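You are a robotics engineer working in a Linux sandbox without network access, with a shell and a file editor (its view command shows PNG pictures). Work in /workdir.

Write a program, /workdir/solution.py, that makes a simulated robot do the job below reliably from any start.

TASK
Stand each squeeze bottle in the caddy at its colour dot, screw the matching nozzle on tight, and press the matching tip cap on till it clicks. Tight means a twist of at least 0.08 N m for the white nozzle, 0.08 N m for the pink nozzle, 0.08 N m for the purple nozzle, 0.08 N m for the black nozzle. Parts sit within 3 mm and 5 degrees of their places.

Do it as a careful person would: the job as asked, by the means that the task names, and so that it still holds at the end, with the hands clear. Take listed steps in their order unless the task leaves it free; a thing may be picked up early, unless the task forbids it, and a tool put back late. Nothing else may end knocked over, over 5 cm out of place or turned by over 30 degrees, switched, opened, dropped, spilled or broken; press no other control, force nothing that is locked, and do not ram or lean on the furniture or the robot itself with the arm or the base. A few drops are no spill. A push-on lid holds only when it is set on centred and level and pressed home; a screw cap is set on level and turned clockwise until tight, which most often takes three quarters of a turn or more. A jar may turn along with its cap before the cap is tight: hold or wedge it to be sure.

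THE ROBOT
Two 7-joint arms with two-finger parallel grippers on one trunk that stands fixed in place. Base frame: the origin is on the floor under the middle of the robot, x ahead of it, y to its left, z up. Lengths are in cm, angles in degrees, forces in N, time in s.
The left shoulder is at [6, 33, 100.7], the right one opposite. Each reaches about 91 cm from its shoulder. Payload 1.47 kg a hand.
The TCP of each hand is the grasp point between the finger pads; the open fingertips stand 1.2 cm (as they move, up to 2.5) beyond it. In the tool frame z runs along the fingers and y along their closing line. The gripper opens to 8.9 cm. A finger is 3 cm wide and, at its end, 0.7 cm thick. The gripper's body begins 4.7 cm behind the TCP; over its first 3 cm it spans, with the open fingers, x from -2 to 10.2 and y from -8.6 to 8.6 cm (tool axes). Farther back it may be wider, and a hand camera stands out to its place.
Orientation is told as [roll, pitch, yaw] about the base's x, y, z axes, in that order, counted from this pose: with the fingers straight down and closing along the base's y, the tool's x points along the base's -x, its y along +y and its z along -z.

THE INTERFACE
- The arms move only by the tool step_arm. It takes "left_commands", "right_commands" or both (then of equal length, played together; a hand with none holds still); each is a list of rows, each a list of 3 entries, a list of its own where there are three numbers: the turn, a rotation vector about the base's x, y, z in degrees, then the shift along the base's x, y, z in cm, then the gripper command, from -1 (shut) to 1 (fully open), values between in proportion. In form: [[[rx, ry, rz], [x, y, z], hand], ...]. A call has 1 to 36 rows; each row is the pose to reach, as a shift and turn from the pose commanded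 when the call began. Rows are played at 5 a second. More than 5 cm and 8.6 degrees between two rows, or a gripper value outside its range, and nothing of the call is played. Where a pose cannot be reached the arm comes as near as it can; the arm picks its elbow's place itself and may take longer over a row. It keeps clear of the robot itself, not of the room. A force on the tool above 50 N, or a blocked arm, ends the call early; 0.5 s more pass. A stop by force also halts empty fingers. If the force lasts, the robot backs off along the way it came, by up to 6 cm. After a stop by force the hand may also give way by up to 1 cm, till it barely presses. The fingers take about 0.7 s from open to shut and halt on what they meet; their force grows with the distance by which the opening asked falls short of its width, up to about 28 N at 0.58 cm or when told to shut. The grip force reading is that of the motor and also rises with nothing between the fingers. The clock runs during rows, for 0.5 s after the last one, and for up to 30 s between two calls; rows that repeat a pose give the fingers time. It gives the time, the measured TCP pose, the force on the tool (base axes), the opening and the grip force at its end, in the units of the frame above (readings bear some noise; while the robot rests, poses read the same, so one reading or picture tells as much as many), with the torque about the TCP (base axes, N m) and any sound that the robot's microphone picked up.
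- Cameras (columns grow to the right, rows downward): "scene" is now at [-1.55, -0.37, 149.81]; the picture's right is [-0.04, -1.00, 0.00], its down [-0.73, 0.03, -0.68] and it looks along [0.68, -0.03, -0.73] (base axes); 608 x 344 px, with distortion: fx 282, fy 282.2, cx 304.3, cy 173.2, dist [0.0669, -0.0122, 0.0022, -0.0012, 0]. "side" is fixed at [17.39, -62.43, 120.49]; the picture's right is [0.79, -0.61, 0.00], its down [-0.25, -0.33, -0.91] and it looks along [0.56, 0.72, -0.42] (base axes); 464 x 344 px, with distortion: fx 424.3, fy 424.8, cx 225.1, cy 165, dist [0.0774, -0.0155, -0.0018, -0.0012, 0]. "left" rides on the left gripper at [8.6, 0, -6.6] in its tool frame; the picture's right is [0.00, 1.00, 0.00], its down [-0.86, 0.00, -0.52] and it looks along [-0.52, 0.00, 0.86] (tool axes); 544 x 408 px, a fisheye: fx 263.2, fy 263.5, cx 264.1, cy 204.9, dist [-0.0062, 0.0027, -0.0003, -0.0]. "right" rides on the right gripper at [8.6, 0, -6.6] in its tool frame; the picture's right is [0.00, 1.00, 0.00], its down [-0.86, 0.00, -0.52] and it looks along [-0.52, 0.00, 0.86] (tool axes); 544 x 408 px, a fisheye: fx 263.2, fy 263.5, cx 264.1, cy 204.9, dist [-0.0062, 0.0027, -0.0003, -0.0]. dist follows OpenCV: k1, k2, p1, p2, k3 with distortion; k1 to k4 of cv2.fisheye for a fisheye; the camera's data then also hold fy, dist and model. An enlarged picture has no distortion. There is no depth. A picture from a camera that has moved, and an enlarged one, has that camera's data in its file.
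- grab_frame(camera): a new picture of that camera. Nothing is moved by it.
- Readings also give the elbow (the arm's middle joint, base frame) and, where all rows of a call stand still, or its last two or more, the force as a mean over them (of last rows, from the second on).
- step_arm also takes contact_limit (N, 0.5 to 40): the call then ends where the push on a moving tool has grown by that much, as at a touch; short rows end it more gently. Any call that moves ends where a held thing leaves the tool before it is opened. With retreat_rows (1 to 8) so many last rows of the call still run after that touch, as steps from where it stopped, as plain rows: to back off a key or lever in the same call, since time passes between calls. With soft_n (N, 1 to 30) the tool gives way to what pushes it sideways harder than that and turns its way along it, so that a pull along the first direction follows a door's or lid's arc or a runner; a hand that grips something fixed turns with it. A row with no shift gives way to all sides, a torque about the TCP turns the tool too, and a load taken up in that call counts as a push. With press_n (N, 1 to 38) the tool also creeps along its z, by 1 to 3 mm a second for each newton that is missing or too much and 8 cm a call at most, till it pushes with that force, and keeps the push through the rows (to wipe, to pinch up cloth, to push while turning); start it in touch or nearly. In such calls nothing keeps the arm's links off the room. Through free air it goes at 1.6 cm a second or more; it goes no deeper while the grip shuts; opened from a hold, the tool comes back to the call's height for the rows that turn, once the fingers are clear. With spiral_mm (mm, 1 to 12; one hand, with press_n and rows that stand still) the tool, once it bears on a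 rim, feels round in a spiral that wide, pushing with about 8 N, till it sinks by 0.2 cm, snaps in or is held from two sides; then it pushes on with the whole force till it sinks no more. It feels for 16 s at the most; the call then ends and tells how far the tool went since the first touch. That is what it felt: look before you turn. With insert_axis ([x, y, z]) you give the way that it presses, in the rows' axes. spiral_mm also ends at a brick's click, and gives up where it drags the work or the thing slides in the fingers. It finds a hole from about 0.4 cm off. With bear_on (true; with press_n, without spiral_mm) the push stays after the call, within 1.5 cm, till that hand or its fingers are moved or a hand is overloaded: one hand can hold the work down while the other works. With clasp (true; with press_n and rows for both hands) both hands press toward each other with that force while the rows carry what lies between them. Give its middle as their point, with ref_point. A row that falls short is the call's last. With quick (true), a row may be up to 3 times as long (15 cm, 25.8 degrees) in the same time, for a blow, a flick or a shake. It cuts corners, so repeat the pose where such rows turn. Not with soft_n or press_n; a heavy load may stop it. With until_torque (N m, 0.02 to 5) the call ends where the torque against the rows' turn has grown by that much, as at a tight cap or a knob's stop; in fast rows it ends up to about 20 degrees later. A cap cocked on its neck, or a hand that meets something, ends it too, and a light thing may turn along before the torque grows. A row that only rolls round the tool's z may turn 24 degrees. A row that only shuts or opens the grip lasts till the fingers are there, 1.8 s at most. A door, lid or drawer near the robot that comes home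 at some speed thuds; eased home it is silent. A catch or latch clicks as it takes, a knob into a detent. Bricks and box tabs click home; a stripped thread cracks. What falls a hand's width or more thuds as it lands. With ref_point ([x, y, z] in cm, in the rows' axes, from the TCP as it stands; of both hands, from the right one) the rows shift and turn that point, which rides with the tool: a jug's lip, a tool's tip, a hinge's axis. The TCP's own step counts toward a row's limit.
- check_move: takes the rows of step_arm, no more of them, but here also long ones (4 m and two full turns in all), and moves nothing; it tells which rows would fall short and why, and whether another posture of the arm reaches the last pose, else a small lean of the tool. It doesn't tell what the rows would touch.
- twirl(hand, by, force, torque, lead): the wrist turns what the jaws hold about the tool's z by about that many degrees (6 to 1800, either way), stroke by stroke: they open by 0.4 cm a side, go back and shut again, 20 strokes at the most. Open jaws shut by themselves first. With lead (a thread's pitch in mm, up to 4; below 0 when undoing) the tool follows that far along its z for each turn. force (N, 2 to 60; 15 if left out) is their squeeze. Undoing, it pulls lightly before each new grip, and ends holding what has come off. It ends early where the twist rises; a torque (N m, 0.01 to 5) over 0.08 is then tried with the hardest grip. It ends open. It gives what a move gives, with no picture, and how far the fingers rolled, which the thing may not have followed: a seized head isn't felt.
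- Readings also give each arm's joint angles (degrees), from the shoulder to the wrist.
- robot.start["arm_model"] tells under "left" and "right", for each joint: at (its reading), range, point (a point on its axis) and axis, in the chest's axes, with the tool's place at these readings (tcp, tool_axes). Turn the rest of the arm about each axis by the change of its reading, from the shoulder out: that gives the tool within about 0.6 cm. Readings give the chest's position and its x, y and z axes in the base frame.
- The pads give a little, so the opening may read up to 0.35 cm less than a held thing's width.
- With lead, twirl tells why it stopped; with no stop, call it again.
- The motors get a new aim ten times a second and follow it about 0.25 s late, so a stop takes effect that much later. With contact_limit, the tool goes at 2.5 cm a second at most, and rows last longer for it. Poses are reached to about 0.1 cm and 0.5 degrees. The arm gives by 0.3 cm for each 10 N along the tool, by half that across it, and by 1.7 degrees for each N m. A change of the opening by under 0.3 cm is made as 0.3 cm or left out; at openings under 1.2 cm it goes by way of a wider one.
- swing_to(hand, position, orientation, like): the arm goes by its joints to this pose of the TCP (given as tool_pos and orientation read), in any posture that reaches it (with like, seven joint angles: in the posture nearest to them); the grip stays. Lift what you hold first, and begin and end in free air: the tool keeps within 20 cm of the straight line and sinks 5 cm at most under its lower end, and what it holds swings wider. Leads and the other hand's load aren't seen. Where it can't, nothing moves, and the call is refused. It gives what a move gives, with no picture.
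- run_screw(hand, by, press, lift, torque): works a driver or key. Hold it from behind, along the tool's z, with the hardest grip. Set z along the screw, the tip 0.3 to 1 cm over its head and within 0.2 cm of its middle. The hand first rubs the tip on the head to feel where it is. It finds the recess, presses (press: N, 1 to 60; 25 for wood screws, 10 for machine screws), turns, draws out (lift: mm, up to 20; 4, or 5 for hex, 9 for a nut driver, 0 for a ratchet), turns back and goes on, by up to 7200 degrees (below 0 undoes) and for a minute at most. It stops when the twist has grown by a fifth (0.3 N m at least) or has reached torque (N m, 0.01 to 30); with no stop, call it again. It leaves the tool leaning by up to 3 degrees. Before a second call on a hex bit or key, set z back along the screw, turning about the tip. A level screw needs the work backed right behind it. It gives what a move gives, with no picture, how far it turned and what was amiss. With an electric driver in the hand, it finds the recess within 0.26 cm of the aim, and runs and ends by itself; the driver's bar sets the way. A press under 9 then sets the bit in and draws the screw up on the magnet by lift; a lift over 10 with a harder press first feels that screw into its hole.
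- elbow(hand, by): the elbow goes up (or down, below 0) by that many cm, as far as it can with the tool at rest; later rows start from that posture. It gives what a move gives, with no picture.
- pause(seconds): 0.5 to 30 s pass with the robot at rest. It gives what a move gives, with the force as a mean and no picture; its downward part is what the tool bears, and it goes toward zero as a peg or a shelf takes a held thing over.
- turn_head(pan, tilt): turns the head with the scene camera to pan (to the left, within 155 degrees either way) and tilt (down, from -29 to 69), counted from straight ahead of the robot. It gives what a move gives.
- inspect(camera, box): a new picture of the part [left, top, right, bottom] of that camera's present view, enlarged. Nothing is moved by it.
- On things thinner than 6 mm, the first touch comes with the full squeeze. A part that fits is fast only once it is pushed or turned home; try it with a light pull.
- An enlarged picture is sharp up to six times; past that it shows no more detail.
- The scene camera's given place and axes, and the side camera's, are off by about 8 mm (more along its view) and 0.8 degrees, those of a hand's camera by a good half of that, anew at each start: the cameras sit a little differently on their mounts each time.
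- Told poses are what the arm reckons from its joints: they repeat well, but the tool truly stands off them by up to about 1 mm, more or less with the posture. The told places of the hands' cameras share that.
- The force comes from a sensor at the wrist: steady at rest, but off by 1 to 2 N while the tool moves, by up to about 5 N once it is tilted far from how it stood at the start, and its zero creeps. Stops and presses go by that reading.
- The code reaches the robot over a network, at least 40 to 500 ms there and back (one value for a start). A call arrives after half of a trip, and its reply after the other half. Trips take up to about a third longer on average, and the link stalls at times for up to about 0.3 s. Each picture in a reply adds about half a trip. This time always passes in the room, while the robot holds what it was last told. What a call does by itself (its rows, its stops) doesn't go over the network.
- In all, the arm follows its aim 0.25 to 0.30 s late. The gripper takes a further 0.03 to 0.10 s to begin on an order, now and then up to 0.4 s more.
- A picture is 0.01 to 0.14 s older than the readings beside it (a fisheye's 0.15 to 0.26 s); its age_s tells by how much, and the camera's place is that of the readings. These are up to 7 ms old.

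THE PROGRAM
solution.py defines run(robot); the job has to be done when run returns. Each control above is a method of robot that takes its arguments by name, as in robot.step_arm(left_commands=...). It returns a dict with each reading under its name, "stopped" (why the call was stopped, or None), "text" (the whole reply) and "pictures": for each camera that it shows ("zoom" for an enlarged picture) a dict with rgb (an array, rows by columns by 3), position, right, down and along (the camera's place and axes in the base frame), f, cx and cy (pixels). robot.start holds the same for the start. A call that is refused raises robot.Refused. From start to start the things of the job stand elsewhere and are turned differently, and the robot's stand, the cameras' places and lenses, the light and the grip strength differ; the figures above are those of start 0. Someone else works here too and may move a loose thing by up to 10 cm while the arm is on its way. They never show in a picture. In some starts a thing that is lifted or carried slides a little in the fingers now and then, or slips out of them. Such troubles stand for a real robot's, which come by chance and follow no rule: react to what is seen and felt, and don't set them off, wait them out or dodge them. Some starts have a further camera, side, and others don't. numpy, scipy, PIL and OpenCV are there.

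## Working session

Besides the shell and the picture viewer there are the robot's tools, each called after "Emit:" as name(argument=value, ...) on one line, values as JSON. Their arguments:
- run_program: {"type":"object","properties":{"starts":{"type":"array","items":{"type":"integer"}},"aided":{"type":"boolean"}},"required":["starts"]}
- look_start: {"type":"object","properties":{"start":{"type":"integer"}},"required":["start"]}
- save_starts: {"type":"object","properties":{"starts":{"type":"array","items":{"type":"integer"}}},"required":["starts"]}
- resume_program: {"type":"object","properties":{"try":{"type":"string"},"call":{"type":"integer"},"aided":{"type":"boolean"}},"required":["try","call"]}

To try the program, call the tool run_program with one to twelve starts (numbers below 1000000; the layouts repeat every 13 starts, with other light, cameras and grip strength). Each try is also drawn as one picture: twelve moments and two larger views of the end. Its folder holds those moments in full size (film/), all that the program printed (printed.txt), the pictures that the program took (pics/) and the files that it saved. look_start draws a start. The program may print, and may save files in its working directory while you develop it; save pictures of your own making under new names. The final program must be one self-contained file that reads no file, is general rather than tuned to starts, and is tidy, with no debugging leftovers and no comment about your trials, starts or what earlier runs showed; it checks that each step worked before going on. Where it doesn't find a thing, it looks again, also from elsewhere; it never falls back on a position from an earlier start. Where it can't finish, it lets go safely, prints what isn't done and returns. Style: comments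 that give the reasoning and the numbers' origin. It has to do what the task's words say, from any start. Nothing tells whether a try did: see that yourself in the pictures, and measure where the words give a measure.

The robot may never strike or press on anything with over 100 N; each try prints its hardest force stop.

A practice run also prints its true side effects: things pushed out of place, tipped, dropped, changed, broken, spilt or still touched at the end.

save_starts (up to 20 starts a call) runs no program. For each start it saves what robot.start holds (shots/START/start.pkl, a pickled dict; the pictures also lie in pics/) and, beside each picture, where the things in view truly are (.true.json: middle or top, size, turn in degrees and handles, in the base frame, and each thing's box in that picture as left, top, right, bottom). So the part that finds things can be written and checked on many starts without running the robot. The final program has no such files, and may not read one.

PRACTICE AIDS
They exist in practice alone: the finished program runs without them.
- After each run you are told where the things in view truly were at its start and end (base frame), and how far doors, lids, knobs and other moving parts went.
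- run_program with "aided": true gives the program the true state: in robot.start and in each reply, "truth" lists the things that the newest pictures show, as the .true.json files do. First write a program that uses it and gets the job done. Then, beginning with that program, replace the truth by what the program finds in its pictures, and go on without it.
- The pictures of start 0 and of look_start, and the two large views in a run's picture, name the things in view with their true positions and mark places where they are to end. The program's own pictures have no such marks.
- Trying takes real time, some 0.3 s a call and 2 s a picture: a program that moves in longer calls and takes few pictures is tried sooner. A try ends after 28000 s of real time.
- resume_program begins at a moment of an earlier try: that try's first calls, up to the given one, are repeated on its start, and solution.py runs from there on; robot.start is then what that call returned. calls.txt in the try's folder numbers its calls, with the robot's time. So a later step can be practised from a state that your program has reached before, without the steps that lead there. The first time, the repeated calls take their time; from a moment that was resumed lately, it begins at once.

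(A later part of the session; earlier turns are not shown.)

```bash
cd /workdir; cat > summ.py <<'E'
import pickle, json, sys, glob, os
for s in sorted(int(x) for x in os.listdir('shots')):
    if len(sys.argv)>1 and str(s) not in sys.argv[1:]: continue
    d=pickle.load(open(f'shots/{s}/start.pkl','rb'))
    print('== start',s, d['left_tool_pos'], d['right_tool_pos'], d['left_orientation'],d['right_orientation'], d['head pan, tilt'], d['chest position'], list(d['pictures']))
    print('  ', d['left_joint angles'], d['right_joint angles'], d['arm_model']['left']['point'][0])
    th={}
    for f in glob.glob(f'shots/{s}/pics/*.true.json'):
        for t in json.load(open(f))['things']:
            th[(t['name'],tuple(t['centre']))]=t
    for k in sorted(th):
        t=th[k]; print('   ',t['name'],t['centre'],t['size'],t['yaw'],t['tilt'],t['foot_top_z'], {a:b for a,b in t.items() if a not in ('name','centre','size','yaw','tilt','foot_top_z','box')} or '')
E
python3 summ.py
```

```text
== start 0 [36.21, 14.86, 108.14] [43.11, -16.64, 101.56] [0.1, 0.1, -0.1] [0.0, 0.0, 0.0] [-2.4, 47.3] [0.0, -0.0, 100.7] ['scene', 'right', 'left', 'side']
   [61.5, -27.1, -23.5, 121.4, -10.5, 83.9, -138.5] [82.7, -23.5, -50.7, 122.7, -18.7, 73.5, -140.1] [6.0, 33.0, 0.0]
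    black nozzle [62.6, 10.5, 75.3] [2.6, 2.6, 3.5] 48.0 90 [74.0, 76.6] 
    black squeeze bottle [53.5, 14.8, 77.8] [3.7, 3.7, 7.6] 90.0 0 [74.0, 81.6] 
    black tip cap [50.4, -8.1, 74.7] [1.4, 1.4, 1.6] -90.0 90 [74.0, 75.4] 
    bottle caddy [80.0, 0.0, 75.6] [25.0, 7.5, 3.2] -82.0 0 [74.0, 77.2] 
    green dosing cup [54.2, -43.0, 76.0] [4.2, 4.2, 4.0] 180.0 0 [74.0, 78.0] 
    green dosing cup [54.2, -36.4, 76.0] [4.2, 4.2, 4.0] 180.0 0 [74.0, 78.0] 
    green dosing cup [54.2, -29.8, 76.0] [4.2, 4.2, 4.0] 180.0 0 [74.0, 78.0] 
    pink nozzle [60.0, -11.7, 75.3] [2.6, 2.6, 3.5] -81.0 90 [74.0, 76.6] 
    pink squeeze bottle [70.6, -2.0, 77.8] [3.7, 3.7, 7.6] -103.0 0 [74.0, 81.6] 
    pink tip cap [62.4, 1.7, 74.7] [1.4, 1.4, 1.6] 167.0 90 [74.0, 75.4] 
    purple nozzle [71.2, 17.2, 75.3] [2.6, 2.6, 3.5] 170.0 90 [74.0, 76.6] 
    purple squeeze bottle [61.8, -23.6, 77.8] [3.7, 3.7, 7.6] -7.0 0 [74.0, 81.6] 
    purple tip cap [49.0, -23.2, 74.7] [1.4, 1.4, 1.6] -96.0 90 [74.0, 75.4] 
    white nozzle [71.0, -15.1, 75.7] [2.6, 2.6, 3.5] 179.0 0 [74.0, 77.5] 
    white squeeze bottle [70.5, -9.7, 77.8] [3.7, 3.7, 7.6] -172.0 0 [74.0, 81.6] 
    white tip cap [59.2, -6.5, 74.7] [1.4, 1.4, 1.6] 108.0 90 [74.0, 75.4] 
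== start 1 [30.16, 64.98, 99.27] [45.63, -7.75, 100.94] [0.0, 0.0, 0.0] [0.0, 0.0, -0.1] [7.9, 46.8] [-0.01, 0.01, 100.68] ['scene', 'right', 'left', 'side']
   [-54.1, -14.1, 1.1, 127.4, 0.3, 66.7, 126.8] [27.0, -1.3, 5.4, 111.4, 0.1, 69.9, -147.5] [6.0, 33.0, 0.0]
    black nozzle [70.6, 10.2, 75.3] [2.6, 2.6, 3.5] -60.0 90 [74.0, 76.6] 
    black squeeze bottle [53.9, 25.8, 77.8] [3.7, 3.7, 7.6] 36.0 0 [74.0, 81.6] 
    black tip cap [57.3, 12.2, 74.7] [1.4, 1.4, 1.6] -98.0 90 [74.0, 75.4] 
    bottle caddy [79.2, 10.0, 75.6] [25.0, 7.5, 3.2] -87.0 0 [74.0, 77.2] 
    green dosing cup [54.2, -28.0, 76.0] [4.2, 4.2, 4.0] 180.0 0 [74.0, 78.0] 
    green dosing cup [54.2, -21.4, 76.0] [4.2, 4.2, 4.0] 180.0 0 [74.0, 78.0] 
    green dosing cup [54.2, -14.8, 76.0] [4.2, 4.2, 4.0] 180.0 0 [74.0, 78.0] 
    pink nozzle [59.5, 2.1, 75.3] [2.6, 2.6, 3.5] -177.0 90 [74.0, 76.6] 
    pink squeeze bottle [68.8, 25.6, 77.8] [3.7, 3.7, 7.6] 0.0 0 [74.0, 81.6] 
    pink tip cap [59.7, 7.8, 74.7] [1.4, 1.4, 1.6] -106.0 90 [74.0, 75.4] 
    purple nozzle [66.4, 18.1, 75.3] [2.6, 2.6, 3.5] 153.0 90 [74.0, 76.6] 
    purple squeeze bottle [67.5, -7.9, 77.8] [3.7, 3.7, 7.6] 105.0 0 [74.0, 81.6] 
    purple tip cap [54.8, -2.1, 74.7] [1.4, 1.4, 1.6] 36.0 90 [74.0, 75.4] 
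    white nozzle [69.8, 2.7, 75.3] [2.6, 2.6, 3.5] -133.0 90 [74.0, 76.6] 
    white squeeze bottle [56.7, -8.4, 77.8] [3.7, 3.7, 7.6] 100.0 0 [74.0, 81.6] 
    white tip cap [59.1, 28.5, 74.7] [1.4, 1.4, 1.6] 97.0 90 [74.0, 75.4] 
== start 2 [42.68, 28.11, 103.08] [44.75, -11.73, 99.7] [0.0, 0.0, 0.0] [0.0, 0.1, -0.1] [3.0, 48.8] [-0.0, 0.01, 100.68] ['scene', 'right', 'left', 'side']
   [55.9, -28.7, -39.3, 126.7, -18.2, 76.9, -155.6] [35.4, -6.2, -6.4, 118.8, -0.7, 67.5, -150.5] [6.0, 33.0, 0.0]
    black nozzle [70.0, 8.3, 75.3] [2.6, 2.6, 3.5] 16.0 90 [74.0, 76.6] 
    black squeeze bottle [70.7, 34.3, 77.8] [3.7, 3.7, 7.6] -16.0 0 [74.0, 81.6] 
    black tip cap [52.9, 6.7, 74.7] [1.4, 1.4, 1.6] -161.0 90 [74.0, 75.4] 
    bottle caddy [78.8, 9.7, 75.6] [25.0, 7.5, 3.2] -86.0 0 [74.0, 77.2] 
    green dosing cup [54.2, -28.0, 76.0] [4.2, 4.2, 4.0] 180.0 0 [74.0, 78.0] 
    green dosing cup [54.2, -21.4, 76.0] [4.2, 4.2, 4.0] 180.0 0 [74.0, 78.0] 
    green dosing cup [54.2, -14.8, 76.0] [4.2, 4.2, 4.0] 180.0 0 [74.0, 78.0] 
    pink nozzle [63.1, 5.1, 75.3] [2.6, 2.6, 3.5] -90.0 90 [74.0, 76.6] 
    pink squeeze bottle [77.2, 32.7, 77.8] [3.7, 3.7, 7.6] -156.0 0 [74.0, 81.6] 
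    pink tip cap [56.0, 20.8, 74.7] [1.4, 1.4, 1.6] -3.0 90 [74.0, 75.4] 
    purple nozzle [65.9, 26.1, 75.3] [2.6, 2.6, 3.5] -170.0 90 [74.0, 76.6] 
    purple squeeze bottle [67.5, -0.4, 77.8] [3.7, 3.7, 7.6] 13.0 0 [74.0, 81.6] 
    purple tip cap [51.9, 12.0, 74.7] [1.4, 1.4, 1.6] 56.0 90 [74.0, 75.4] 
    white nozzle [70.7, 16.3, 75.3] [2.6, 2.6, 3.5] 86.0 90 [74.0, 76.6] 
    white squeeze bottle [55.6, -3.1, 77.8] [3.7, 3.7, 7.6] -63.0 0 [74.0, 81.6] 
    white tip cap [63.0, 15.2, 74.7] [1.4, 1.4, 1.6] -4.0 90 [74.0, 75.4] 
== start 3 [45.66, 31.39, 102.43] [38.99, -3.47, 106.59] [0.0, 0.0, 0.0] [0.0, 0.0, 0.0] [5.9, 47.4] [0.01, 0.01, 100.69] ['scene', 'right', 'left', 'side']
   [67.4, -29.7, -53.4, 122.6, -24.0, 77.4, -156.4] [38.1, -7.2, 3.5, 108.5, 0.4, 78.6, -138.5] [6.0, 33.0, 0.0]
    black nozzle [55.4, 22.2, 75.3] [2.6, 2.6, 3.5] 88.0 90 [74.0, 76.6] 
    black squeeze bottle [71.1, 24.0, 77.8] [3.7, 3.7, 7.6] -92.0 0 [74.0, 81.6] 
    black tip cap [58.3, 3.4, 74.8] [1.4, 1.4, 1.6] 173.0 0 [74.0, 75.6] 
    bottle caddy [80.6, 17.7, 75.6] [25.0, 7.5, 3.2] -86.0 0 [74.0, 77.2] 
    green dosing cup [54.2, -16.4, 76.0] [4.2, 4.2, 4.0] 180.0 0 [74.0, 78.0] 
    green dosing cup [54.2, -9.8, 76.0] [4.2, 4.2, 4.0] 180.0 0 [74.0, 78.0] 
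    label card [62.0, 63.0, 91.1] [12.7, 7.6, 0.2] -90.0 0 [90.9, 91.3] 
    pink nozzle [64.7, 16.5, 75.3] [2.6, 2.6, 3.5] 68.0 90 [74.0, 76.6] 
    pink squeeze bottle [73.7, 37.6, 77.8] [3.7, 3.7, 7.6] -4.0 0 [74.0, 81.6] 
    pink tip cap [57.2, 37.1, 74.7] [1.4, 1.4, 1.6] -140.0 90 [74.0, 75.4] 
    purple nozzle [60.3, 30.0, 75.3] [2.6, 2.6, 3.5] 1.0 90 [74.0, 76.6] 
    purple squeeze bottle [68.4, -1.9, 77.8] [3.7, 3.7, 7.6] 67.0 0 [74.0, 81.6] 
    purple tip cap [65.7, 4.2, 74.7] [1.4, 1.4, 1.6] -86.0 90 [74.0, 75.4] 
    white nozzle [71.4, 18.1, 75.7] [2.6, 2.6, 3.5] 174.0 0 [74.0, 77.5] 
    white squeeze bottle [61.8, 8.8, 77.8] [3.7, 3.7, 7.6] -176.0 0 [74.0, 81.6] 
    white tip cap [60.0, 23.6, 74.7] [1.4, 1.4, 1.6] 22.0 90 [74.0, 75.4] 
== start 4 [44.71, 22.0, 108.77] [42.37, -18.58, 105.61] [-0.1, -0.1, -0.1] [0.0, -0.1, -0.1] [-4.6, 47.2] [-0.01, 0.0, 100.72] ['scene', 'right', 'left', 'side']
   [63.2, -20.1, -39.0, 112.2, -12.5, 83.6, -152.8] [82.5, -28.6, -48.4, 118.8, -21.3, 81.7, -138.9] [6.0, 33.0, 0.0]
    black nozzle [71.4, 3.6, 75.3] [2.6, 2.6, 3.5] -115.0 90 [74.0, 76.6] 
    black squeeze bottle [71.6, 21.5, 77.8] [3.7, 3.7, 7.6] -7.0 0 [74.0, 81.6] 
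    black tip cap [60.5, -11.5, 74.7] [1.4, 1.4, 1.6] -66.0 90 [74.0, 75.4] 
    bottle caddy [81.8, 4.3, 75.6] [25.0, 7.5, 3.2] -91.0 0 [74.0, 77.2] 
    green dosing cup [59.2, -31.4, 76.0] [4.2, 4.2, 4.0] 180.0 0 [74.0, 78.0] 
    green dosing cup [59.2, -24.8, 76.0] [4.2, 4.2, 4.0] 180.0 0 [74.0, 78.0] 
    label card [67.0, 48.0, 91.1] [12.7, 7.6, 0.2] -90.0 0 [90.9, 91.3] 
    pink nozzle [64.3, -7.0, 75.3] [2.6, 2.6, 3.5] 4.0 90 [74.0, 76.6] 
    pink squeeze bottle [70.8, 12.9, 77.8] [3.7, 3.7, 7.6] -99.0 0 [74.0, 81.6] 
    pink tip cap [60.1, 9.7, 74.7] [1.4, 1.4, 1.6] -23.0 90 [74.0, 75.4] 
    purple nozzle [65.8, 17.2, 75.3] [2.6, 2.6, 3.5] -94.0 90 [74.0, 76.6] 
    purple squeeze bottle [71.4, -16.5, 77.8] [3.7, 3.7, 7.6] -40.0 0 [74.0, 81.6] 
    purple tip cap [66.0, -0.3, 74.7] [1.4, 1.4, 1.6] -18.0 90 [74.0, 75.4] 
    white nozzle [73.9, -5.7, 75.3] [2.6, 2.6, 3.5] 175.0 90 [74.0, 76.6] 
    white squeeze bottle [58.5, -18.1, 77.8] [3.7, 3.7, 7.6] 128.0 0 [74.0, 81.6] 
    white tip cap [70.1, -1.6, 74.8] [1.4, 1.4, 1.6] -159.0 0 [74.0, 75.6] 
== start 5 [36.7, 13.68, 109.06] [44.27, -13.5, 101.68] [0.1, 0.0, -0.1] [0.0, 0.0, 0.0] [6.4, 46.9] [-0.0, 0.02, 100.72] ['scene', 'right', 'left', 'side']
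   [61.2, -24.5, -22.6, 118.3, -9.3, 84.6, -138.7] [57.1, -10.5, -27.9, 118.6, -5.2, 70.8, -148.6] [6.0, 33.0, 0.0]
    black nozzle [67.9, 12.4, 75.3] [2.6, 2.6, 3.5] 110.0 90 [74.0, 76.6] 
    black squeeze bottle [58.9, 25.4, 77.8] [3.7, 3.7, 7.6] 154.0 0 [74.0, 81.6] 
    black tip cap [53.5, 2.1, 74.7] [1.4, 1.4, 1.6] -1.0 90 [74.0, 75.4] 
    bottle caddy [76.7, 5.0, 75.6] [25.0, 7.5, 3.2] -86.0 0 [74.0, 77.2] 
    green dosing cup [54.2, -33.0, 76.0] [4.2, 4.2, 4.0] 180.0 0 [74.0, 78.0] 
    green dosing cup [54.2, -26.4, 76.0] [4.2, 4.2, 4.0] 180.0 0 [74.0, 78.0] 
    green dosing cup [54.2, -19.8, 76.0] [4.2, 4.2, 4.0] 180.0 0 [74.0, 78.0] 
    pink nozzle [59.4, 3.4, 75.7] [2.6, 2.6, 3.5] 170.0 0 [74.0, 77.5] 
    pink squeeze bottle [76.5, 26.2, 77.8] [3.7, 3.7, 7.6] 168.0 0 [74.0, 81.6] 
    pink tip cap [64.5, 22.8, 74.7] [1.4, 1.4, 1.6] -149.0 90 [74.0, 75.4] 
    purple nozzle [60.4, 15.8, 75.3] [2.6, 2.6, 3.5] 83.0 90 [74.0, 76.6] 
    purple squeeze bottle [64.4, -14.1, 77.8] [3.7, 3.7, 7.6] 17.0 0 [74.0, 81.6] 
    purple tip cap [57.1, -3.7, 74.7] [1.4, 1.4, 1.6] -52.0 90 [74.0, 75.4] 
    white nozzle [59.8, 9.3, 75.7] [2.6, 2.6, 3.5] 171.0 0 [74.0, 77.5] 
    white squeeze bottle [67.6, -4.3, 77.8] [3.7, 3.7, 7.6] -92.0 0 [74.0, 81.6] 
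    white tip cap [54.7, 5.9, 74.7] [1.4, 1.4, 1.6] -25.0 90 [74.0, 75.4] 
== start 6 [42.55, 18.09, 107.71] [40.55, -22.32, 102.51] [0.0, 0.0, 0.0] [0.0, 0.3, -0.3] [-4.6, 47.2] [0.01, 0.0, 100.71] ['scene', 'right', 'left', 'side']
   [38.8, -16.8, -14.1, 115.5, -4.1, 80.9, -154.1] [78.2, -36.8, -47.4, 127.9, -26.4, 80.3, -137.7] [6.0, 33.0, 0.0]
    black nozzle [69.4, 2.5, 75.3] [2.6, 2.6, 3.5] 50.0 90 [74.0, 76.6] 
    black squeeze bottle [62.6, 15.1, 77.8] [3.7, 3.7, 7.6] 136.0 0 [74.0, 81.6] 
    black tip cap [54.0, 0.0, 74.7] [1.4, 1.4, 1.6] -156.0 90 [74.0, 75.4] 
    bottle caddy [77.3, -3.1, 75.6] [25.0, 7.5, 3.2] -91.0 0 [74.0, 77.2] 
    green dosing cup [54.2, -36.4, 76.0] [4.2, 4.2, 4.0] 180.0 0 [74.0, 78.0] 
    green dosing cup [54.2, -29.8, 76.0] [4.2, 4.2, 4.0] 180.0 0 [74.0, 78.0] 
    label card [62.0, 43.0, 91.1] [12.7, 7.6, 0.2] -90.0 0 [90.9, 91.3] 
    pink nozzle [62.0, -22.6, 75.3] [2.6, 2.6, 3.5] -98.0 90 [74.0, 76.6] 
    pink squeeze bottle [74.3, 14.9, 77.8] [3.7, 3.7, 7.6] 104.0 0 [74.0, 81.6] 
    pink tip cap [60.2, 2.9, 74.7] [1.4, 1.4, 1.6] -98.0 90 [74.0, 75.4] 
    purple nozzle [61.5, 8.0, 75.3] [2.6, 2.6, 3.5] -31.0 90 [74.0, 76.6] 
    purple squeeze bottle [76.3, -24.2, 77.8] [3.7, 3.7, 7.6] -115.0 0 [74.0, 81.6] 
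    purple tip cap [51.2, -17.1, 74.7] [1.4, 1.4, 1.6] -146.0 90 [74.0, 75.4] 
    white nozzle [66.7, -8.7, 75.3] [2.6, 2.6, 3.5] 156.0 90 [74.0, 76.6] 
    white squeeze bottle [66.7, -16.2, 77.8] [3.7, 3.7, 7.6] -86.0 0 [74.0, 81.6] 
    white tip cap [57.4, -8.0, 74.7] [1.4, 1.4, 1.6] -92.0 90 [74.0, 75.4] 
== start 7 [42.1, 19.21, 102.75] [42.65, -17.99, 106.03] [0.0, 0.0, 0.0] [0.0, -0.1, -0.1] [-3.3, 47.4] [-0.01, -0.01, 100.69] ['scene', 'right', 'left', 'side']
   [38.6, -18.6, -15.4, 125.0, -5.1, 73.0, -154.6] [83.2, -27.3, -48.7, 117.4, -20.4, 81.9, -139.1] [6.0, 33.0, 0.0]
    black nozzle [61.6, -6.5, 75.3] [2.6, 2.6, 3.5] 40.0 90 [74.0, 76.6] 
    black squeeze bottle [58.7, 16.9, 77.8] [3.7, 3.7, 7.6] 153.0 0 [74.0, 81.6] 
    black tip cap [53.0, 6.6, 74.7] [1.4, 1.4, 1.6] -98.0 90 [74.0, 75.4] 
    bottle caddy [79.5, -3.2, 75.6] [25.0, 7.5, 3.2] -97.0 0 [74.0, 77.2] 
    green dosing cup [54.2, -36.4, 76.0] [4.2, 4.2, 4.0] 180.0 0 [74.0, 78.0] 
    green dosing cup [54.2, -29.8, 76.0] [4.2, 4.2, 4.0] 180.0 0 [74.0, 78.0] 
    label card [62.0, 43.0, 91.1] [12.7, 7.6, 0.2] -90.0 0 [90.9, 91.3] 
    pink nozzle [57.3, -17.7, 75.3] [2.6, 2.6, 3.5] 98.0 90 [74.0, 76.6] 
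    pink squeeze bottle [67.3, 4.2, 77.8] [3.7, 3.7, 7.6] 70.0 0 [74.0, 81.6] 
    pink tip cap [54.5, -2.1, 74.7] [1.4, 1.4, 1.6] -163.0 90 [74.0, 75.4] 
    purple nozzle [64.7, 11.2, 75.3] [2.6, 2.6, 3.5] -96.0 90 [74.0, 76.6] 
    purple squeeze bottle [65.8, -23.5, 77.8] [3.7, 3.7, 7.6] 158.0 0 [74.0, 81.6] 
    purple tip cap [58.4, -1.1, 74.7] [1.4, 1.4, 1.6] 136.0 90 [74.0, 75.4] 
    white nozzle [69.5, -2.4, 75.3] [2.6, 2.6, 3.5] -80.0 90 [74.0, 76.6] 
    white squeeze bottle [65.4, -15.5, 77.8] [3.7, 3.7, 7.6] -82.0 0 [74.0, 81.6] 
    white tip cap [52.3, 2.6, 74.8] [1.4, 1.4, 1.6] -171.0 0 [74.0, 75.6] 
== start 8 [45.36, 27.4, 102.31] [42.52, -18.23, 106.99] [0.0, -0.1, -0.1] [0.1, 0.0, -0.1] [7.2, 45.3] [-0.01, 0.01, 100.69] ['scene', 'right', 'left', 'side']
   [74.0, -30.2, -53.9, 122.7, -24.6, 77.3, -150.2] [82.8, -27.5, -48.0, 116.1, -20.2, 83.5, -139.3] [6.0, 33.0, 0.0]
    black nozzle [66.4, 12.0, 75.3] [2.6, 2.6, 3.5] -161.0 90 [74.0, 76.6] 
    black squeeze bottle [70.4, 26.6, 77.8] [3.7, 3.7, 7.6] -29.0 0 [74.0, 81.6] 
    black tip cap [63.8, 5.1, 74.7] [1.4, 1.4, 1.6] -10.0 90 [74.0, 75.4] 
    bottle caddy [82.7, 4.0, 75.6] [25.0, 7.5, 3.2] -81.0 0 [74.0, 77.2] 
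    green dosing cup [59.2, -26.4, 76.0] [4.2, 4.2, 4.0] 180.0 0 [74.0, 78.0] 
    green dosing cup [59.2, -19.8, 76.0] [4.2, 4.2, 4.0] 180.0 0 [74.0, 78.0] 
    label card [67.0, 53.0, 91.1] [12.7, 7.6, 0.2] -90.0 0 [90.9, 91.3] 
    pink nozzle [72.9, -5.8, 75.3] [2.6, 2.6, 3.5] 82.0 90 [74.0, 76.6] 
    pink squeeze bottle [76.9, 28.1, 77.8] [3.7, 3.7, 7.6] 81.0 0 [74.0, 81.6] 
    pink tip cap [58.5, 7.1, 74.7] [1.4, 1.4, 1.6] 0.0 90 [74.0, 75.4] 
    purple nozzle [67.4, 17.7, 75.3] [2.6, 2.6, 3.5] -23.0 90 [74.0, 76.6] 
    purple squeeze bottle [72.0, -14.6, 77.8] [3.7, 3.7, 7.6] -129.0 0 [74.0, 81.6] 
    purple tip cap [60.2, -8.2, 74.7] [1.4, 1.4, 1.6] 68.0 90 [74.0, 75.4] 
    white nozzle [71.7, 5.9, 75.3] [2.6, 2.6, 3.5] 35.0 90 [74.0, 76.6] 
    white squeeze bottle [66.4, 0.3, 77.8] [3.7, 3.7, 7.6] -6.0 0 [74.0, 81.6] 
    white tip cap [60.9, 13.3, 74.7] [1.4, 1.4, 1.6] 133.0 90 [74.0, 75.4] 
== start 9 [49.03, 25.98, 100.52] [43.01, -17.07, 102.27] [0.0, 0.0, 0.0] [0.0, 0.0, 0.0] [-5.3, 38.5] [-0.01, -0.01, 100.7] ['scene', 'right', 'left', 'side']
   [78.6, -18.4, -62.2, 118.5, -17.2, 71.1, -156.6] [82.4, -24.4, -50.2, 122.1, -19.2, 75.0, -139.9] [6.0, 33.0, 0.0]
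    black nozzle [61.0, 8.0, 75.3] [2.6, 2.6, 3.5] -147.0 90 [74.0, 76.6] 
    black squeeze bottle [69.5, 12.9, 77.8] [3.7, 3.7, 7.6] -176.0 0 [74.0, 81.6] 
    black tip cap [54.2, 7.3, 74.7] [1.4, 1.4, 1.6] 167.0 90 [74.0, 75.4] 
    bottle caddy [78.6, 5.9, 75.6] [25.0, 7.5, 3.2] -97.0 0 [74.0, 77.2] 
    green dosing cup [54.2, -26.4, 76.0] [4.2, 4.2, 4.0] 180.0 0 [74.0, 78.0] 
    green dosing cup [54.2, -19.8, 76.0] [4.2, 4.2, 4.0] 180.0 0 [74.0, 78.0] 
    label card [62.0, 53.0, 91.1] [12.7, 7.6, 0.2] -90.0 0 [90.9, 91.3] 
    pink nozzle [62.5, -0.3, 75.3] [2.6, 2.6, 3.5] 74.0 90 [74.0, 76.6] 
    pink squeeze bottle [73.4, 28.6, 77.8] [3.7, 3.7, 7.6] 3.0 0 [74.0, 81.6] 
    pink tip cap [58.6, 27.7, 74.7] [1.4, 1.4, 1.6] 40.0 90 [74.0, 75.4] 
    purple nozzle [60.0, 16.2, 75.3] [2.6, 2.6, 3.5] 146.0 90 [74.0, 76.6] 
    purple squeeze bottle [67.5, -7.5, 77.8] [3.7, 3.7, 7.6] 11.0 0 [74.0, 81.6] 
    purple tip cap [60.3, -7.6, 74.7] [1.4, 1.4, 1.6] 121.0 90 [74.0, 75.4] 
    white nozzle [67.8, -0.6, 75.3] [2.6, 2.6, 3.5] -68.0 90 [74.0, 76.6] 
    white squeeze bottle [62.4, -15.0, 77.8] [3.7, 3.7, 7.6] -105.0 0 [74.0, 81.6] 
    white tip cap [54.4, 10.7, 74.8] [1.4, 1.4, 1.6] 153.0 0 [74.0, 75.6] 
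== start 10 [43.39, 27.85, 104.64] [43.01, -17.08, 105.33] [0.2, 0.0, -0.2] [0.0, -0.1, -0.1] [4.8, 47.8] [-0.0, 0.01, 100.71] ['scene', 'right', 'left', 'side']
   [29.7, -21.0, -18.3, 123.6, -6.8, 76.5, -166.1] [84.4, -25.5, -50.0, 117.4, -19.6, 80.2, -139.1] [6.0, 33.0, 0.0]
    black nozzle [68.7, 13.7, 75.3] [2.6, 2.6, 3.5] 179.0 90 [74.0, 76.6] 
    black squeeze bottle [55.9, 22.4, 77.8] [3.7, 3.7, 7.6] -7.0 0 [74.0, 81.6] 
    black tip cap [50.9, 0.6, 74.7] [1.4, 1.4, 1.6] 128.0 90 [74.0, 75.4] 
    bottle caddy [76.9, 11.7, 75.6] [25.0, 7.5, 3.2] -88.0 0 [74.0, 77.2] 
    green dosing cup [54.2, -26.4, 76.0] [4.2, 4.2, 4.0] 180.0 0 [74.0, 78.0] 
    green dosing cup [54.2, -19.8, 76.0] [4.2, 4.2, 4.0] 180.0 0 [74.0, 78.0] 
    label card [62.0, 53.0, 91.1] [12.7, 7.6, 0.2] -90.0 0 [90.9, 91.3] 
    pink nozzle [62.6, -7.4, 75.3] [2.6, 2.6, 3.5] -38.0 90 [74.0, 76.6] 
    pink squeeze bottle [68.2, 25.9, 77.8] [3.7, 3.7, 7.6] -50.0 0 [74.0, 81.6] 
    pink tip cap [53.4, 14.0, 74.7] [1.4, 1.4, 1.6] 112.0 90 [74.0, 75.4] 
    purple nozzle [62.7, 13.7, 75.3] [2.6, 2.6, 3.5] 45.0 90 [74.0, 76.6] 
    purple squeeze bottle [70.2, -4.8, 77.8] [3.7, 3.7, 7.6] 91.0 0 [74.0, 81.6] 
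    purple tip cap [65.5, -13.6, 74.7] [1.4, 1.4, 1.6] -132.0 90 [74.0, 75.4] 
    white nozzle [61.9, 5.4, 75.3] [2.6, 2.6, 3.5] 67.0 90 [74.0, 76.6] 
    white squeeze bottle [55.0, -13.9, 77.8] [3.7, 3.7, 7.6] 1.0 0 [74.0, 81.6] 
    white tip cap [57.0, 3.7, 74.7] [1.4, 1.4, 1.6] 23.0 90 [74.0, 75.4] 
== start 11 [40.31, 22.71, 104.66] [41.46, -20.53, 106.23] [0.0, -0.1, -0.2] [-0.1, 0.0, -0.1] [5.7, 46.5] [0.0, -0.02, 100.71] ['scene', 'right', 'left', 'side']
   [36.8, -24.9, -16.4, 126.8, -7.0, 77.1, -156.8] [80.0, -32.4, -46.2, 120.2, -22.9, 84.0, -138.9] [6.0, 33.0, 0.0]
    black nozzle [61.9, 14.7, 75.3] [2.6, 2.6, 3.5] 117.0 90 [74.0, 76.6] 
    black squeeze bottle [67.9, 26.5, 77.8] [3.7, 3.7, 7.6] 160.0 0 [74.0, 81.6] 
    black tip cap [59.8, 1.0, 74.7] [1.4, 1.4, 1.6] -138.0 90 [74.0, 75.4] 
    bottle caddy [76.9, 4.3, 75.6] [25.0, 7.5, 3.2] -99.0 0 [74.0, 77.2] 
    green dosing cup [54.2, -33.0, 76.0] [4.2, 4.2, 4.0] 180.0 0 [74.0, 78.0] 
    green dosing cup [54.2, -26.4, 76.0] [4.2, 4.2, 4.0] 180.0 0 [74.0, 78.0] 
    green dosing cup [54.2, -19.8, 76.0] [4.2, 4.2, 4.0] 180.0 0 [74.0, 78.0] 
    pink nozzle [67.1, -9.1, 75.3] [2.6, 2.6, 3.5] -87.0 90 [74.0, 76.6] 
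    pink squeeze bottle [75.1, 24.2, 77.8] [3.7, 3.7, 7.6] 101.0 0 [74.0, 81.6] 
    pink tip cap [57.5, 18.2, 74.8] [1.4, 1.4, 1.6] -177.0 0 [74.0, 75.6] 
    purple nozzle [55.3, 10.6, 75.7] [2.6, 2.6, 3.5] 150.0 0 [74.0, 77.5] 
    purple squeeze bottle [73.0, -14.1, 77.8] [3.7, 3.7, 7.6] -156.0 0 [74.0, 81.6] 
    purple tip cap [61.1, 5.5, 74.7] [1.4, 1.4, 1.6] -119.0 90 [74.0, 75.4] 
    white nozzle [65.5, 3.0, 75.3] [2.6, 2.6, 3.5] -69.0 90 [74.0, 76.6] 
    white squeeze bottle [59.9, -5.1, 77.8] [3.7, 3.7, 7.6] -175.0 0 [74.0, 81.6] 
    white tip cap [53.9, -0.2, 74.7] [1.4, 1.4, 1.6] 105.0 90 [74.0, 75.4] 
== start 12 [46.71, 25.99, 98.92] [59.34, -21.33, 98.65] [0.1, 0.0, 0.1] [0.3, 0.1, -0.4] [1.2, 47.7] [0.01, -0.02, 100.68] ['scene', 'right', 'left', 'side']
   [85.9, -32.3, -64.1, 124.0, -30.2, 73.9, -144.9] [-29.8, 20.0, 49.5, 95.8, -15.6, 71.5, -156.6] [6.0, 33.0, 0.0]
    black nozzle [64.0, 4.3, 75.3] [2.6, 2.6, 3.5] 10.0 90 [74.0, 76.6] 
    black squeeze bottle [57.6, 11.3, 77.8] [3.7, 3.7, 7.6] 79.0 0 [74.0, 81.6] 
    black tip cap [50.8, 6.8, 74.7] [1.4, 1.4, 1.6] 57.0 90 [74.0, 75.4] 
    bottle caddy [78.0, 5.9, 75.6] [25.0, 7.5, 3.2] -96.0 0 [74.0, 77.2] 
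    green dosing cup [54.2, -31.4, 76.0] [4.2, 4.2, 4.0] 180.0 0 [74.0, 78.0] 
    green dosing cup [54.2, -24.8, 76.0] [4.2, 4.2, 4.0] 180.0 0 [74.0, 78.0] 
    label card [62.0, 48.0, 91.1] [12.7, 7.6, 0.2] -90.0 0 [90.9, 91.3] 
    pink nozzle [58.1, -2.0, 75.3] [2.6, 2.6, 3.5] -73.0 90 [74.0, 76.6] 
    pink squeeze bottle [65.2, 24.2, 77.8] [3.7, 3.7, 7.6] 3.0 0 [74.0, 81.6] 
    pink tip cap [51.9, 10.4, 74.7] [1.4, 1.4, 1.6] 53.0 90 [74.0, 75.4] 
    purple nozzle [67.5, 12.4, 75.7] [2.6, 2.6, 3.5] -144.0 0 [74.0, 77.5] 
    purple squeeze bottle [66.6, -17.1, 77.8] [3.7, 3.7, 7.6] -112.0 0 [74.0, 81.6] 
    purple tip cap [54.4, -10.2, 74.7] [1.4, 1.4, 1.6] 63.0 90 [74.0, 75.4] 
    white nozzle [65.6, -5.3, 75.3] [2.6, 2.6, 3.5] -102.0 90 [74.0, 76.6] 
    white squeeze bottle [74.2, -10.7, 77.8] [3.7, 3.7, 7.6] 171.0 0 [74.0, 81.6] 
    white tip cap [58.8, -7.4, 74.7] [1.4, 1.4, 1.6] 52.0 90 [74.0, 75.4] 
```

```bash
cd /workdir; mkdir -p v; python3 -c "
from PIL import Image
for cam in ['scene','side']:
    ims=[Image.open(f'shots/{s}/pics/000_{cam}.png') for s in range(13)]
    w,h=ims[0].size
    for part,(a,b) in enumerate([(0,6),(6,13)]):
        sub=ims[a:b]
        M=Image.new('RGB',(w*3,h*((len(sub)+2)//3)))
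        for i,im in enumerate(sub): M.paste(im,((i%3)*w,(i//3)*h))
        M.save(f'v/m_{cam}{part}.png')
"
```

```text
(no output)
```

View /workdir/v/m_side0.png

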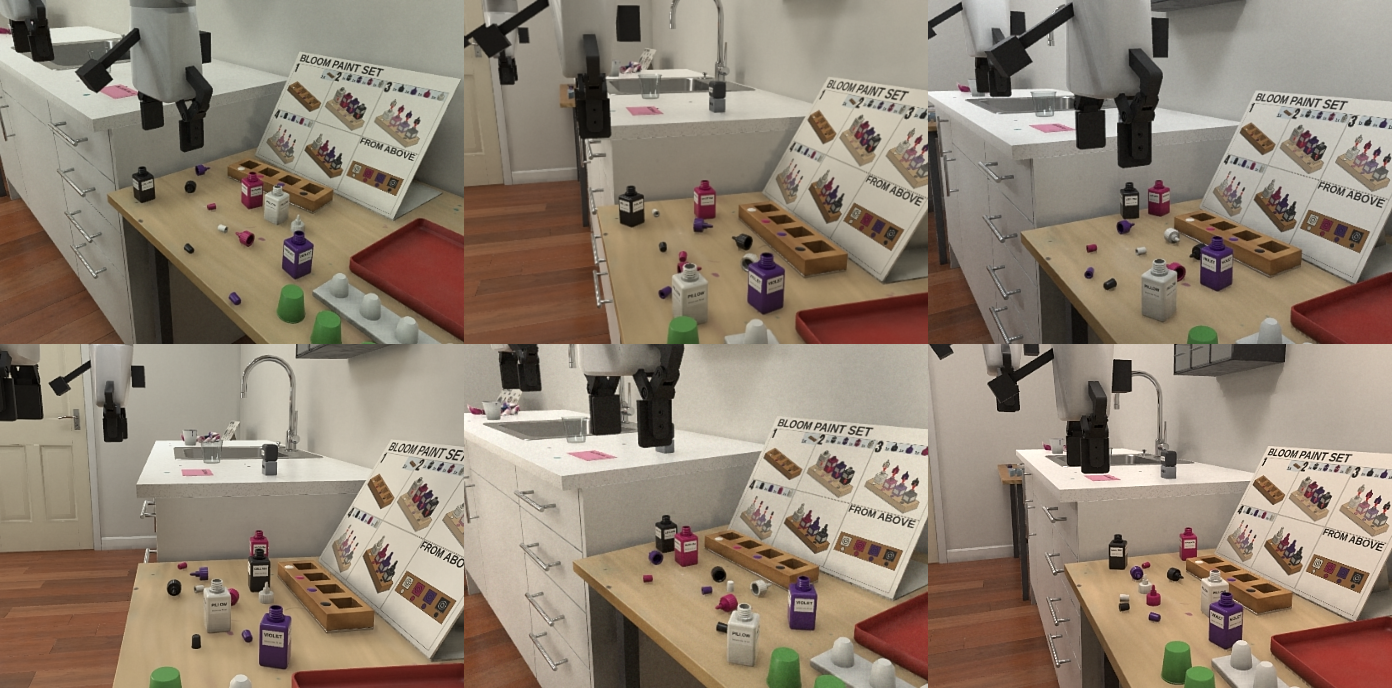

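View /workdir/v/m_scene0.png

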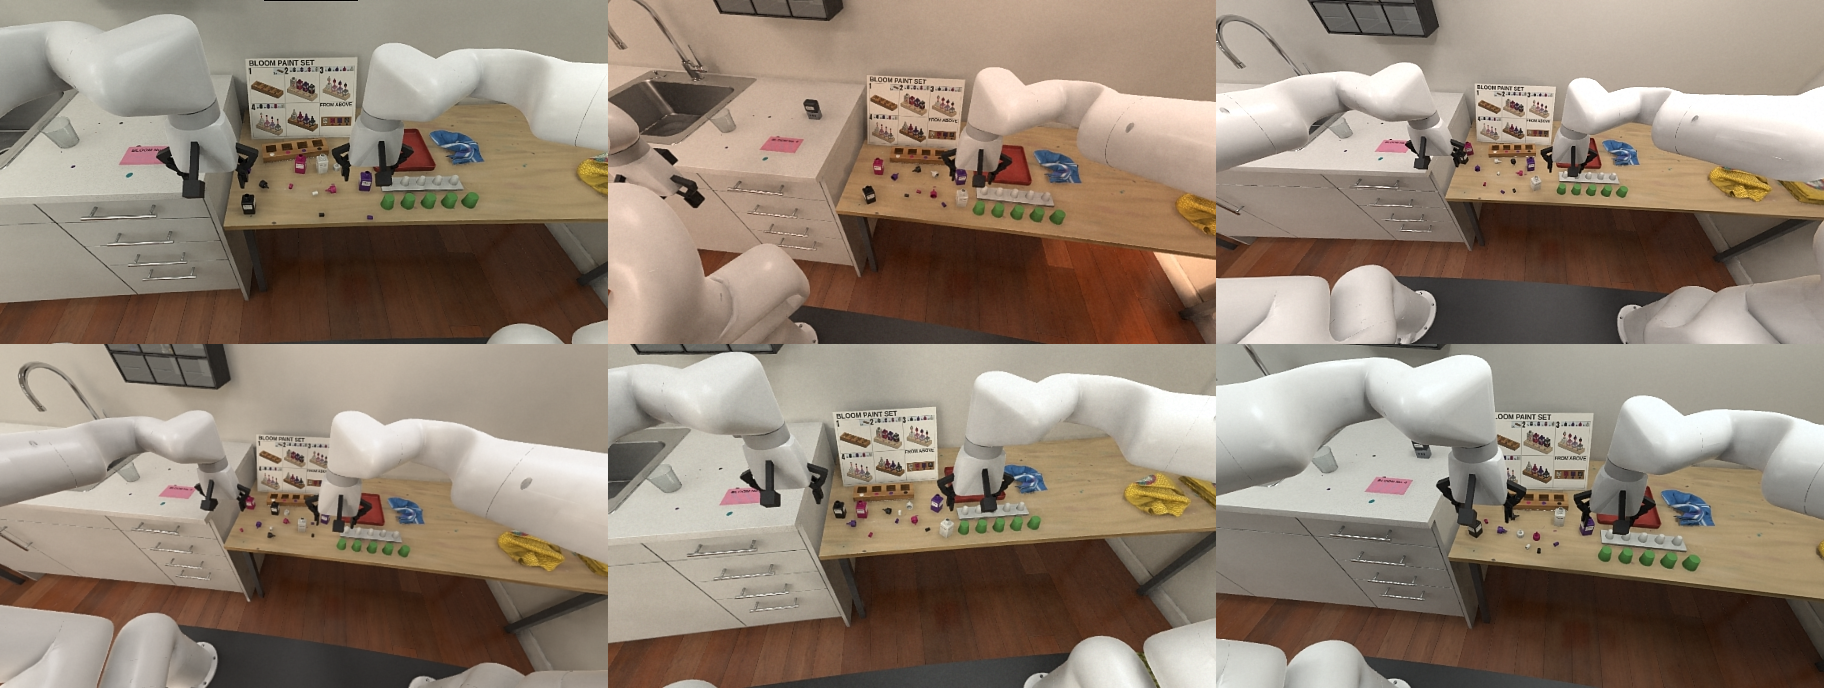

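View /workdir/runs/002_start1/pics/000_side.png

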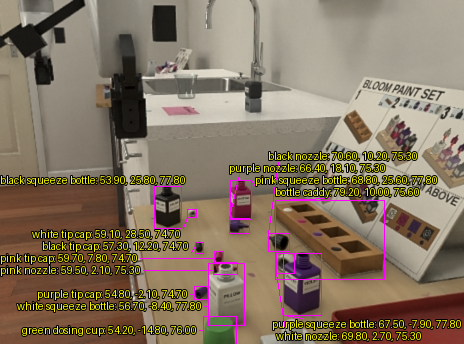

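```bash
cd /workdir; cat > solution.py <<'E'
import numpy as np, time, os
from scipy.spatial.transform import Rotation as Rot
def run(robot):
    print(os.getcwd(), os.listdir('.'))
    print([a for a in dir(robot) if not a.startswith('_')])
    print(robot.start.get('truth'))
    r=robot.inspect(camera='side', box=[215,140,345,230]); print(r['text']); print({k:(v if k!='rgb' else v.shape) for k,v in r['pictures']['zoom'].items()})
    r=robot.inspect(camera='side', box=[260,50,464,220])
    r=robot.inspect(camera='side', box=[170,150,270,260])
    r=robot.inspect(camera='side', box=[120,60,230,160])
    r=robot.inspect(camera='scene', box=[240,50,365,170])
    r=robot.inspect(camera='right', box=[270,210,390,330]); print({k:(v if k!='rgb' else v.shape) for k,v in r['pictures']['zoom'].items()})
    for x in (65,70,75,80):
        r=robot.check_move(right_commands=[[[0,0,0],[x-43.11,0,84-101.56],1]]); print(x, r['text'])
    print(r.keys())
    r=robot.step_arm(right_commands=[[[0,0,0],[2*i,i,-1.5*i],1] for i in range(1,7)]); print(r['text']); print(r.keys(), r['pictures'].keys())
    r=robot.step_arm(right_commands=[[[0,0,0],[0,0,0],-1]]); print(r['text'])
    r=robot.inspect(camera='side', box=[140,40,300,200])
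    r=robot.grab_frame(camera='right'); print(r['text'], r.keys())
E
```

```text
(no output)
```

Emit:
run_program(starts=[0], aided=true)

```text
start 0: the program ran to its end; ended at 5 s after 14 calls; force stops 0; side effects: none; picture: runs/003_start0/film.png
truly, at the start (base frame, cm): bottle caddy middle [80.0, 0.0, 75.6], turned -82.0 degrees; white squeeze bottle middle [70.5, -9.7, 77.8], turned -172.0 degrees; pink squeeze bottle middle [70.6, -2.0, 77.8], turned -103.0 degrees; purple squeeze bottle middle [61.8, -23.6, 77.8], turned -7.0 degrees; black squeeze bottle middle [53.5, 14.8, 77.8], turned 90.0 degrees; white nozzle middle [71.0, -15.1, 75.7], turned 179.0 degrees; white tip cap middle [59.2, -6.5, 74.7], turned 108.0 degrees; pink nozzle middle [60.0, -11.7, 75.3], turned -81.0 degrees; pink tip cap middle [62.4, 1.7, 74.7], turned 167.0 degrees; purple nozzle middle [71.2, 17.2, 75.3], turned 170.0 degrees; purple tip cap middle [49.0, -23.2, 74.7], turned -96.0 degrees; black nozzle middle [62.6, 10.5, 75.3], turned 48.0 degrees; black tip cap middle [50.4, -8.1, 74.7], turned -90.0 degrees; green dosing cup middle [54.2, -29.8, 76.0], turned 180.0 degrees; green dosing cup middle [54.2, -36.4, 76.0], turned 180.0 degrees; green dosing cup middle [54.2, -43.0, 76.0], turned 180.0 degrees
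truly, at the end (base frame, cm): bottle caddy middle [80.0, 0.0, 75.6], turned -82.0 degrees; white squeeze bottle middle [70.5, -9.7, 77.8], turned -172.0 degrees; pink squeeze bottle middle [70.6, -2.0, 77.8], turned -103.0 degrees; purple squeeze bottle middle [61.8, -23.6, 77.8], turned -7.0 degrees; black squeeze bottle middle [53.5, 14.8, 77.8], turned 90.0 degrees; white nozzle middle [71.0, -15.1, 75.7], turned 179.0 degrees; white tip cap middle [59.2, -6.5, 74.7], turned 108.0 degrees; pink nozzle middle [60.0, -11.7, 75.3], turned -81.0 degrees; pink tip cap middle [62.4, 1.7, 74.7], turned 167.0 degrees; purple nozzle middle [71.2, 17.2, 75.3], turned 170.0 degrees; purple tip cap middle [49.0, -23.2, 74.7], turned -96.0 degrees; black nozzle middle [62.6, 10.5, 75.3], turned 48.0 degrees; black tip cap middle [50.4, -8.1, 74.7], turned -90.0 degrees; green dosing cup middle [54.2, -29.8, 76.0], turned 180.0 degrees; green dosing cup middle [54.2, -36.4, 76.0], turned 180.0 degrees; green dosing cup middle [54.2, -43.0, 76.0], turned 180.0 degrees
: the arm is stretched; short by 4.6 cm and 0.0 degrees; no clear posture reaches the last pose from here; it does with the tool turned by [21.0, -21.0, 0.0] degrees about the base axes)
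dict_keys(['stopped', 'text', 'right hand would fall short', 'truth', 'pictures'])
t: 3.5
left_tool_pos: [36.21, 14.87, 108.14]
left_orientation: [0.1, 0.1, -0.1]
left_contact_force: [0.4, 0.1, 0.2]
left_wrist_torque: [-0.01, 0.07, -0.01]
left_grip_width: 8.88
left_gripper_force: 0.1
left_joint angles: [61.5, -27.1, -23.5, 121.4, -10.5, 83.9, -138.5]
left_elbow: [3.49, 41.9, 128.99]
right_tool_pos: [55.2, -10.72, 92.58]
right_orientation: [-0.1, 0.1, -0.1]
right_contact_force: [-0.2, 0.1, 0.0]
right_wrist_torque: [-0.01, -0.03, 0.01]
right_grip_width: 8.88
right_gripper_force: 0.0
right_joint angles: [73.0, 25.5, -56.6, 103.3, 23.4, 64.2, -171.6]
right_elbow: [14.61, -19.7, 125.89]
right joints allow a turn about the tool's z of: [360.0, -10.0]
chest position: [0.0, -0.0, 100.7]
chest axes: [[1.0, 0.0, 0.0], [0.0, 1.0, 0.0], [0.0, 0.0, 1.0]]
head pan, tilt: [-2.4, 47.3]
dict_keys(['stopped', 'text', 't', 'left_tool_pos', 'left_orientation', 'left_contact_force', 'left_wrist_torque', 'left_grip_width', 'left_gripper_force', 'left_joint angles', 'left_elbow', 'right_tool_pos', 'right_orientation', 'right_contact_force', 'right_wrist_torque', 'right_grip_width', 'right_gripper_force', 'right_joint angles', 'right_elbow', "right joints allow a turn about the tool's z of", 'chest position', 'chest axes', 'head pan, tilt', 'truth', 'pictures']) dict_keys([])
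t: 5.0
left_tool_pos: [36.21, 14.86, 108.14]
left_orientation: [0.1, 0.1, -0.1]
left_contact_force: [0.2, 0.2, 0.2]
left_mean force: [0.24, 0.16, 0.19]
left_wrist_torque: [-0.03, 0.03, 0.0]
left_grip_width: 8.88
left_gripper_force: 0.1
left_joint angles: [61.5, -27.0, -23.5, 121.4, -10.5, 83.9, -138.5]
left_elbow: [3.49, 41.9, 128.99]
right_tool_pos: [55.16, -10.65, 92.58]
right_orientation: [0.0, 0.1, 0.0]
right_contact_force: [-0.1, 0.2, 0.1]
right_mean force: [-0.11, 0.14, 0.04]
right_wrist_torque: [-0.02, -0.02, 0.01]
right_grip_width: 0.0
right_gripper_force: 22.9
right_joint angles: [73.2, 25.3, -56.6, 103.6, 23.4, 63.9, -171.5]
right_elbow: [14.59, -19.79, 126.0]
right joints allow a turn about the tool's z of: [360.0, -10.0]
chest position: [0.0, -0.0, 100.7]
chest axes: [[1.0, 0.0, 0.0], [0.0, 1.0, 0.0], [0.0, 0.0, 1.0]]
head pan, tilt: [-2.4, 47.3]
taken dict_keys(['stopped', 'text', 'taken', 'truth', 'pictures'])
```

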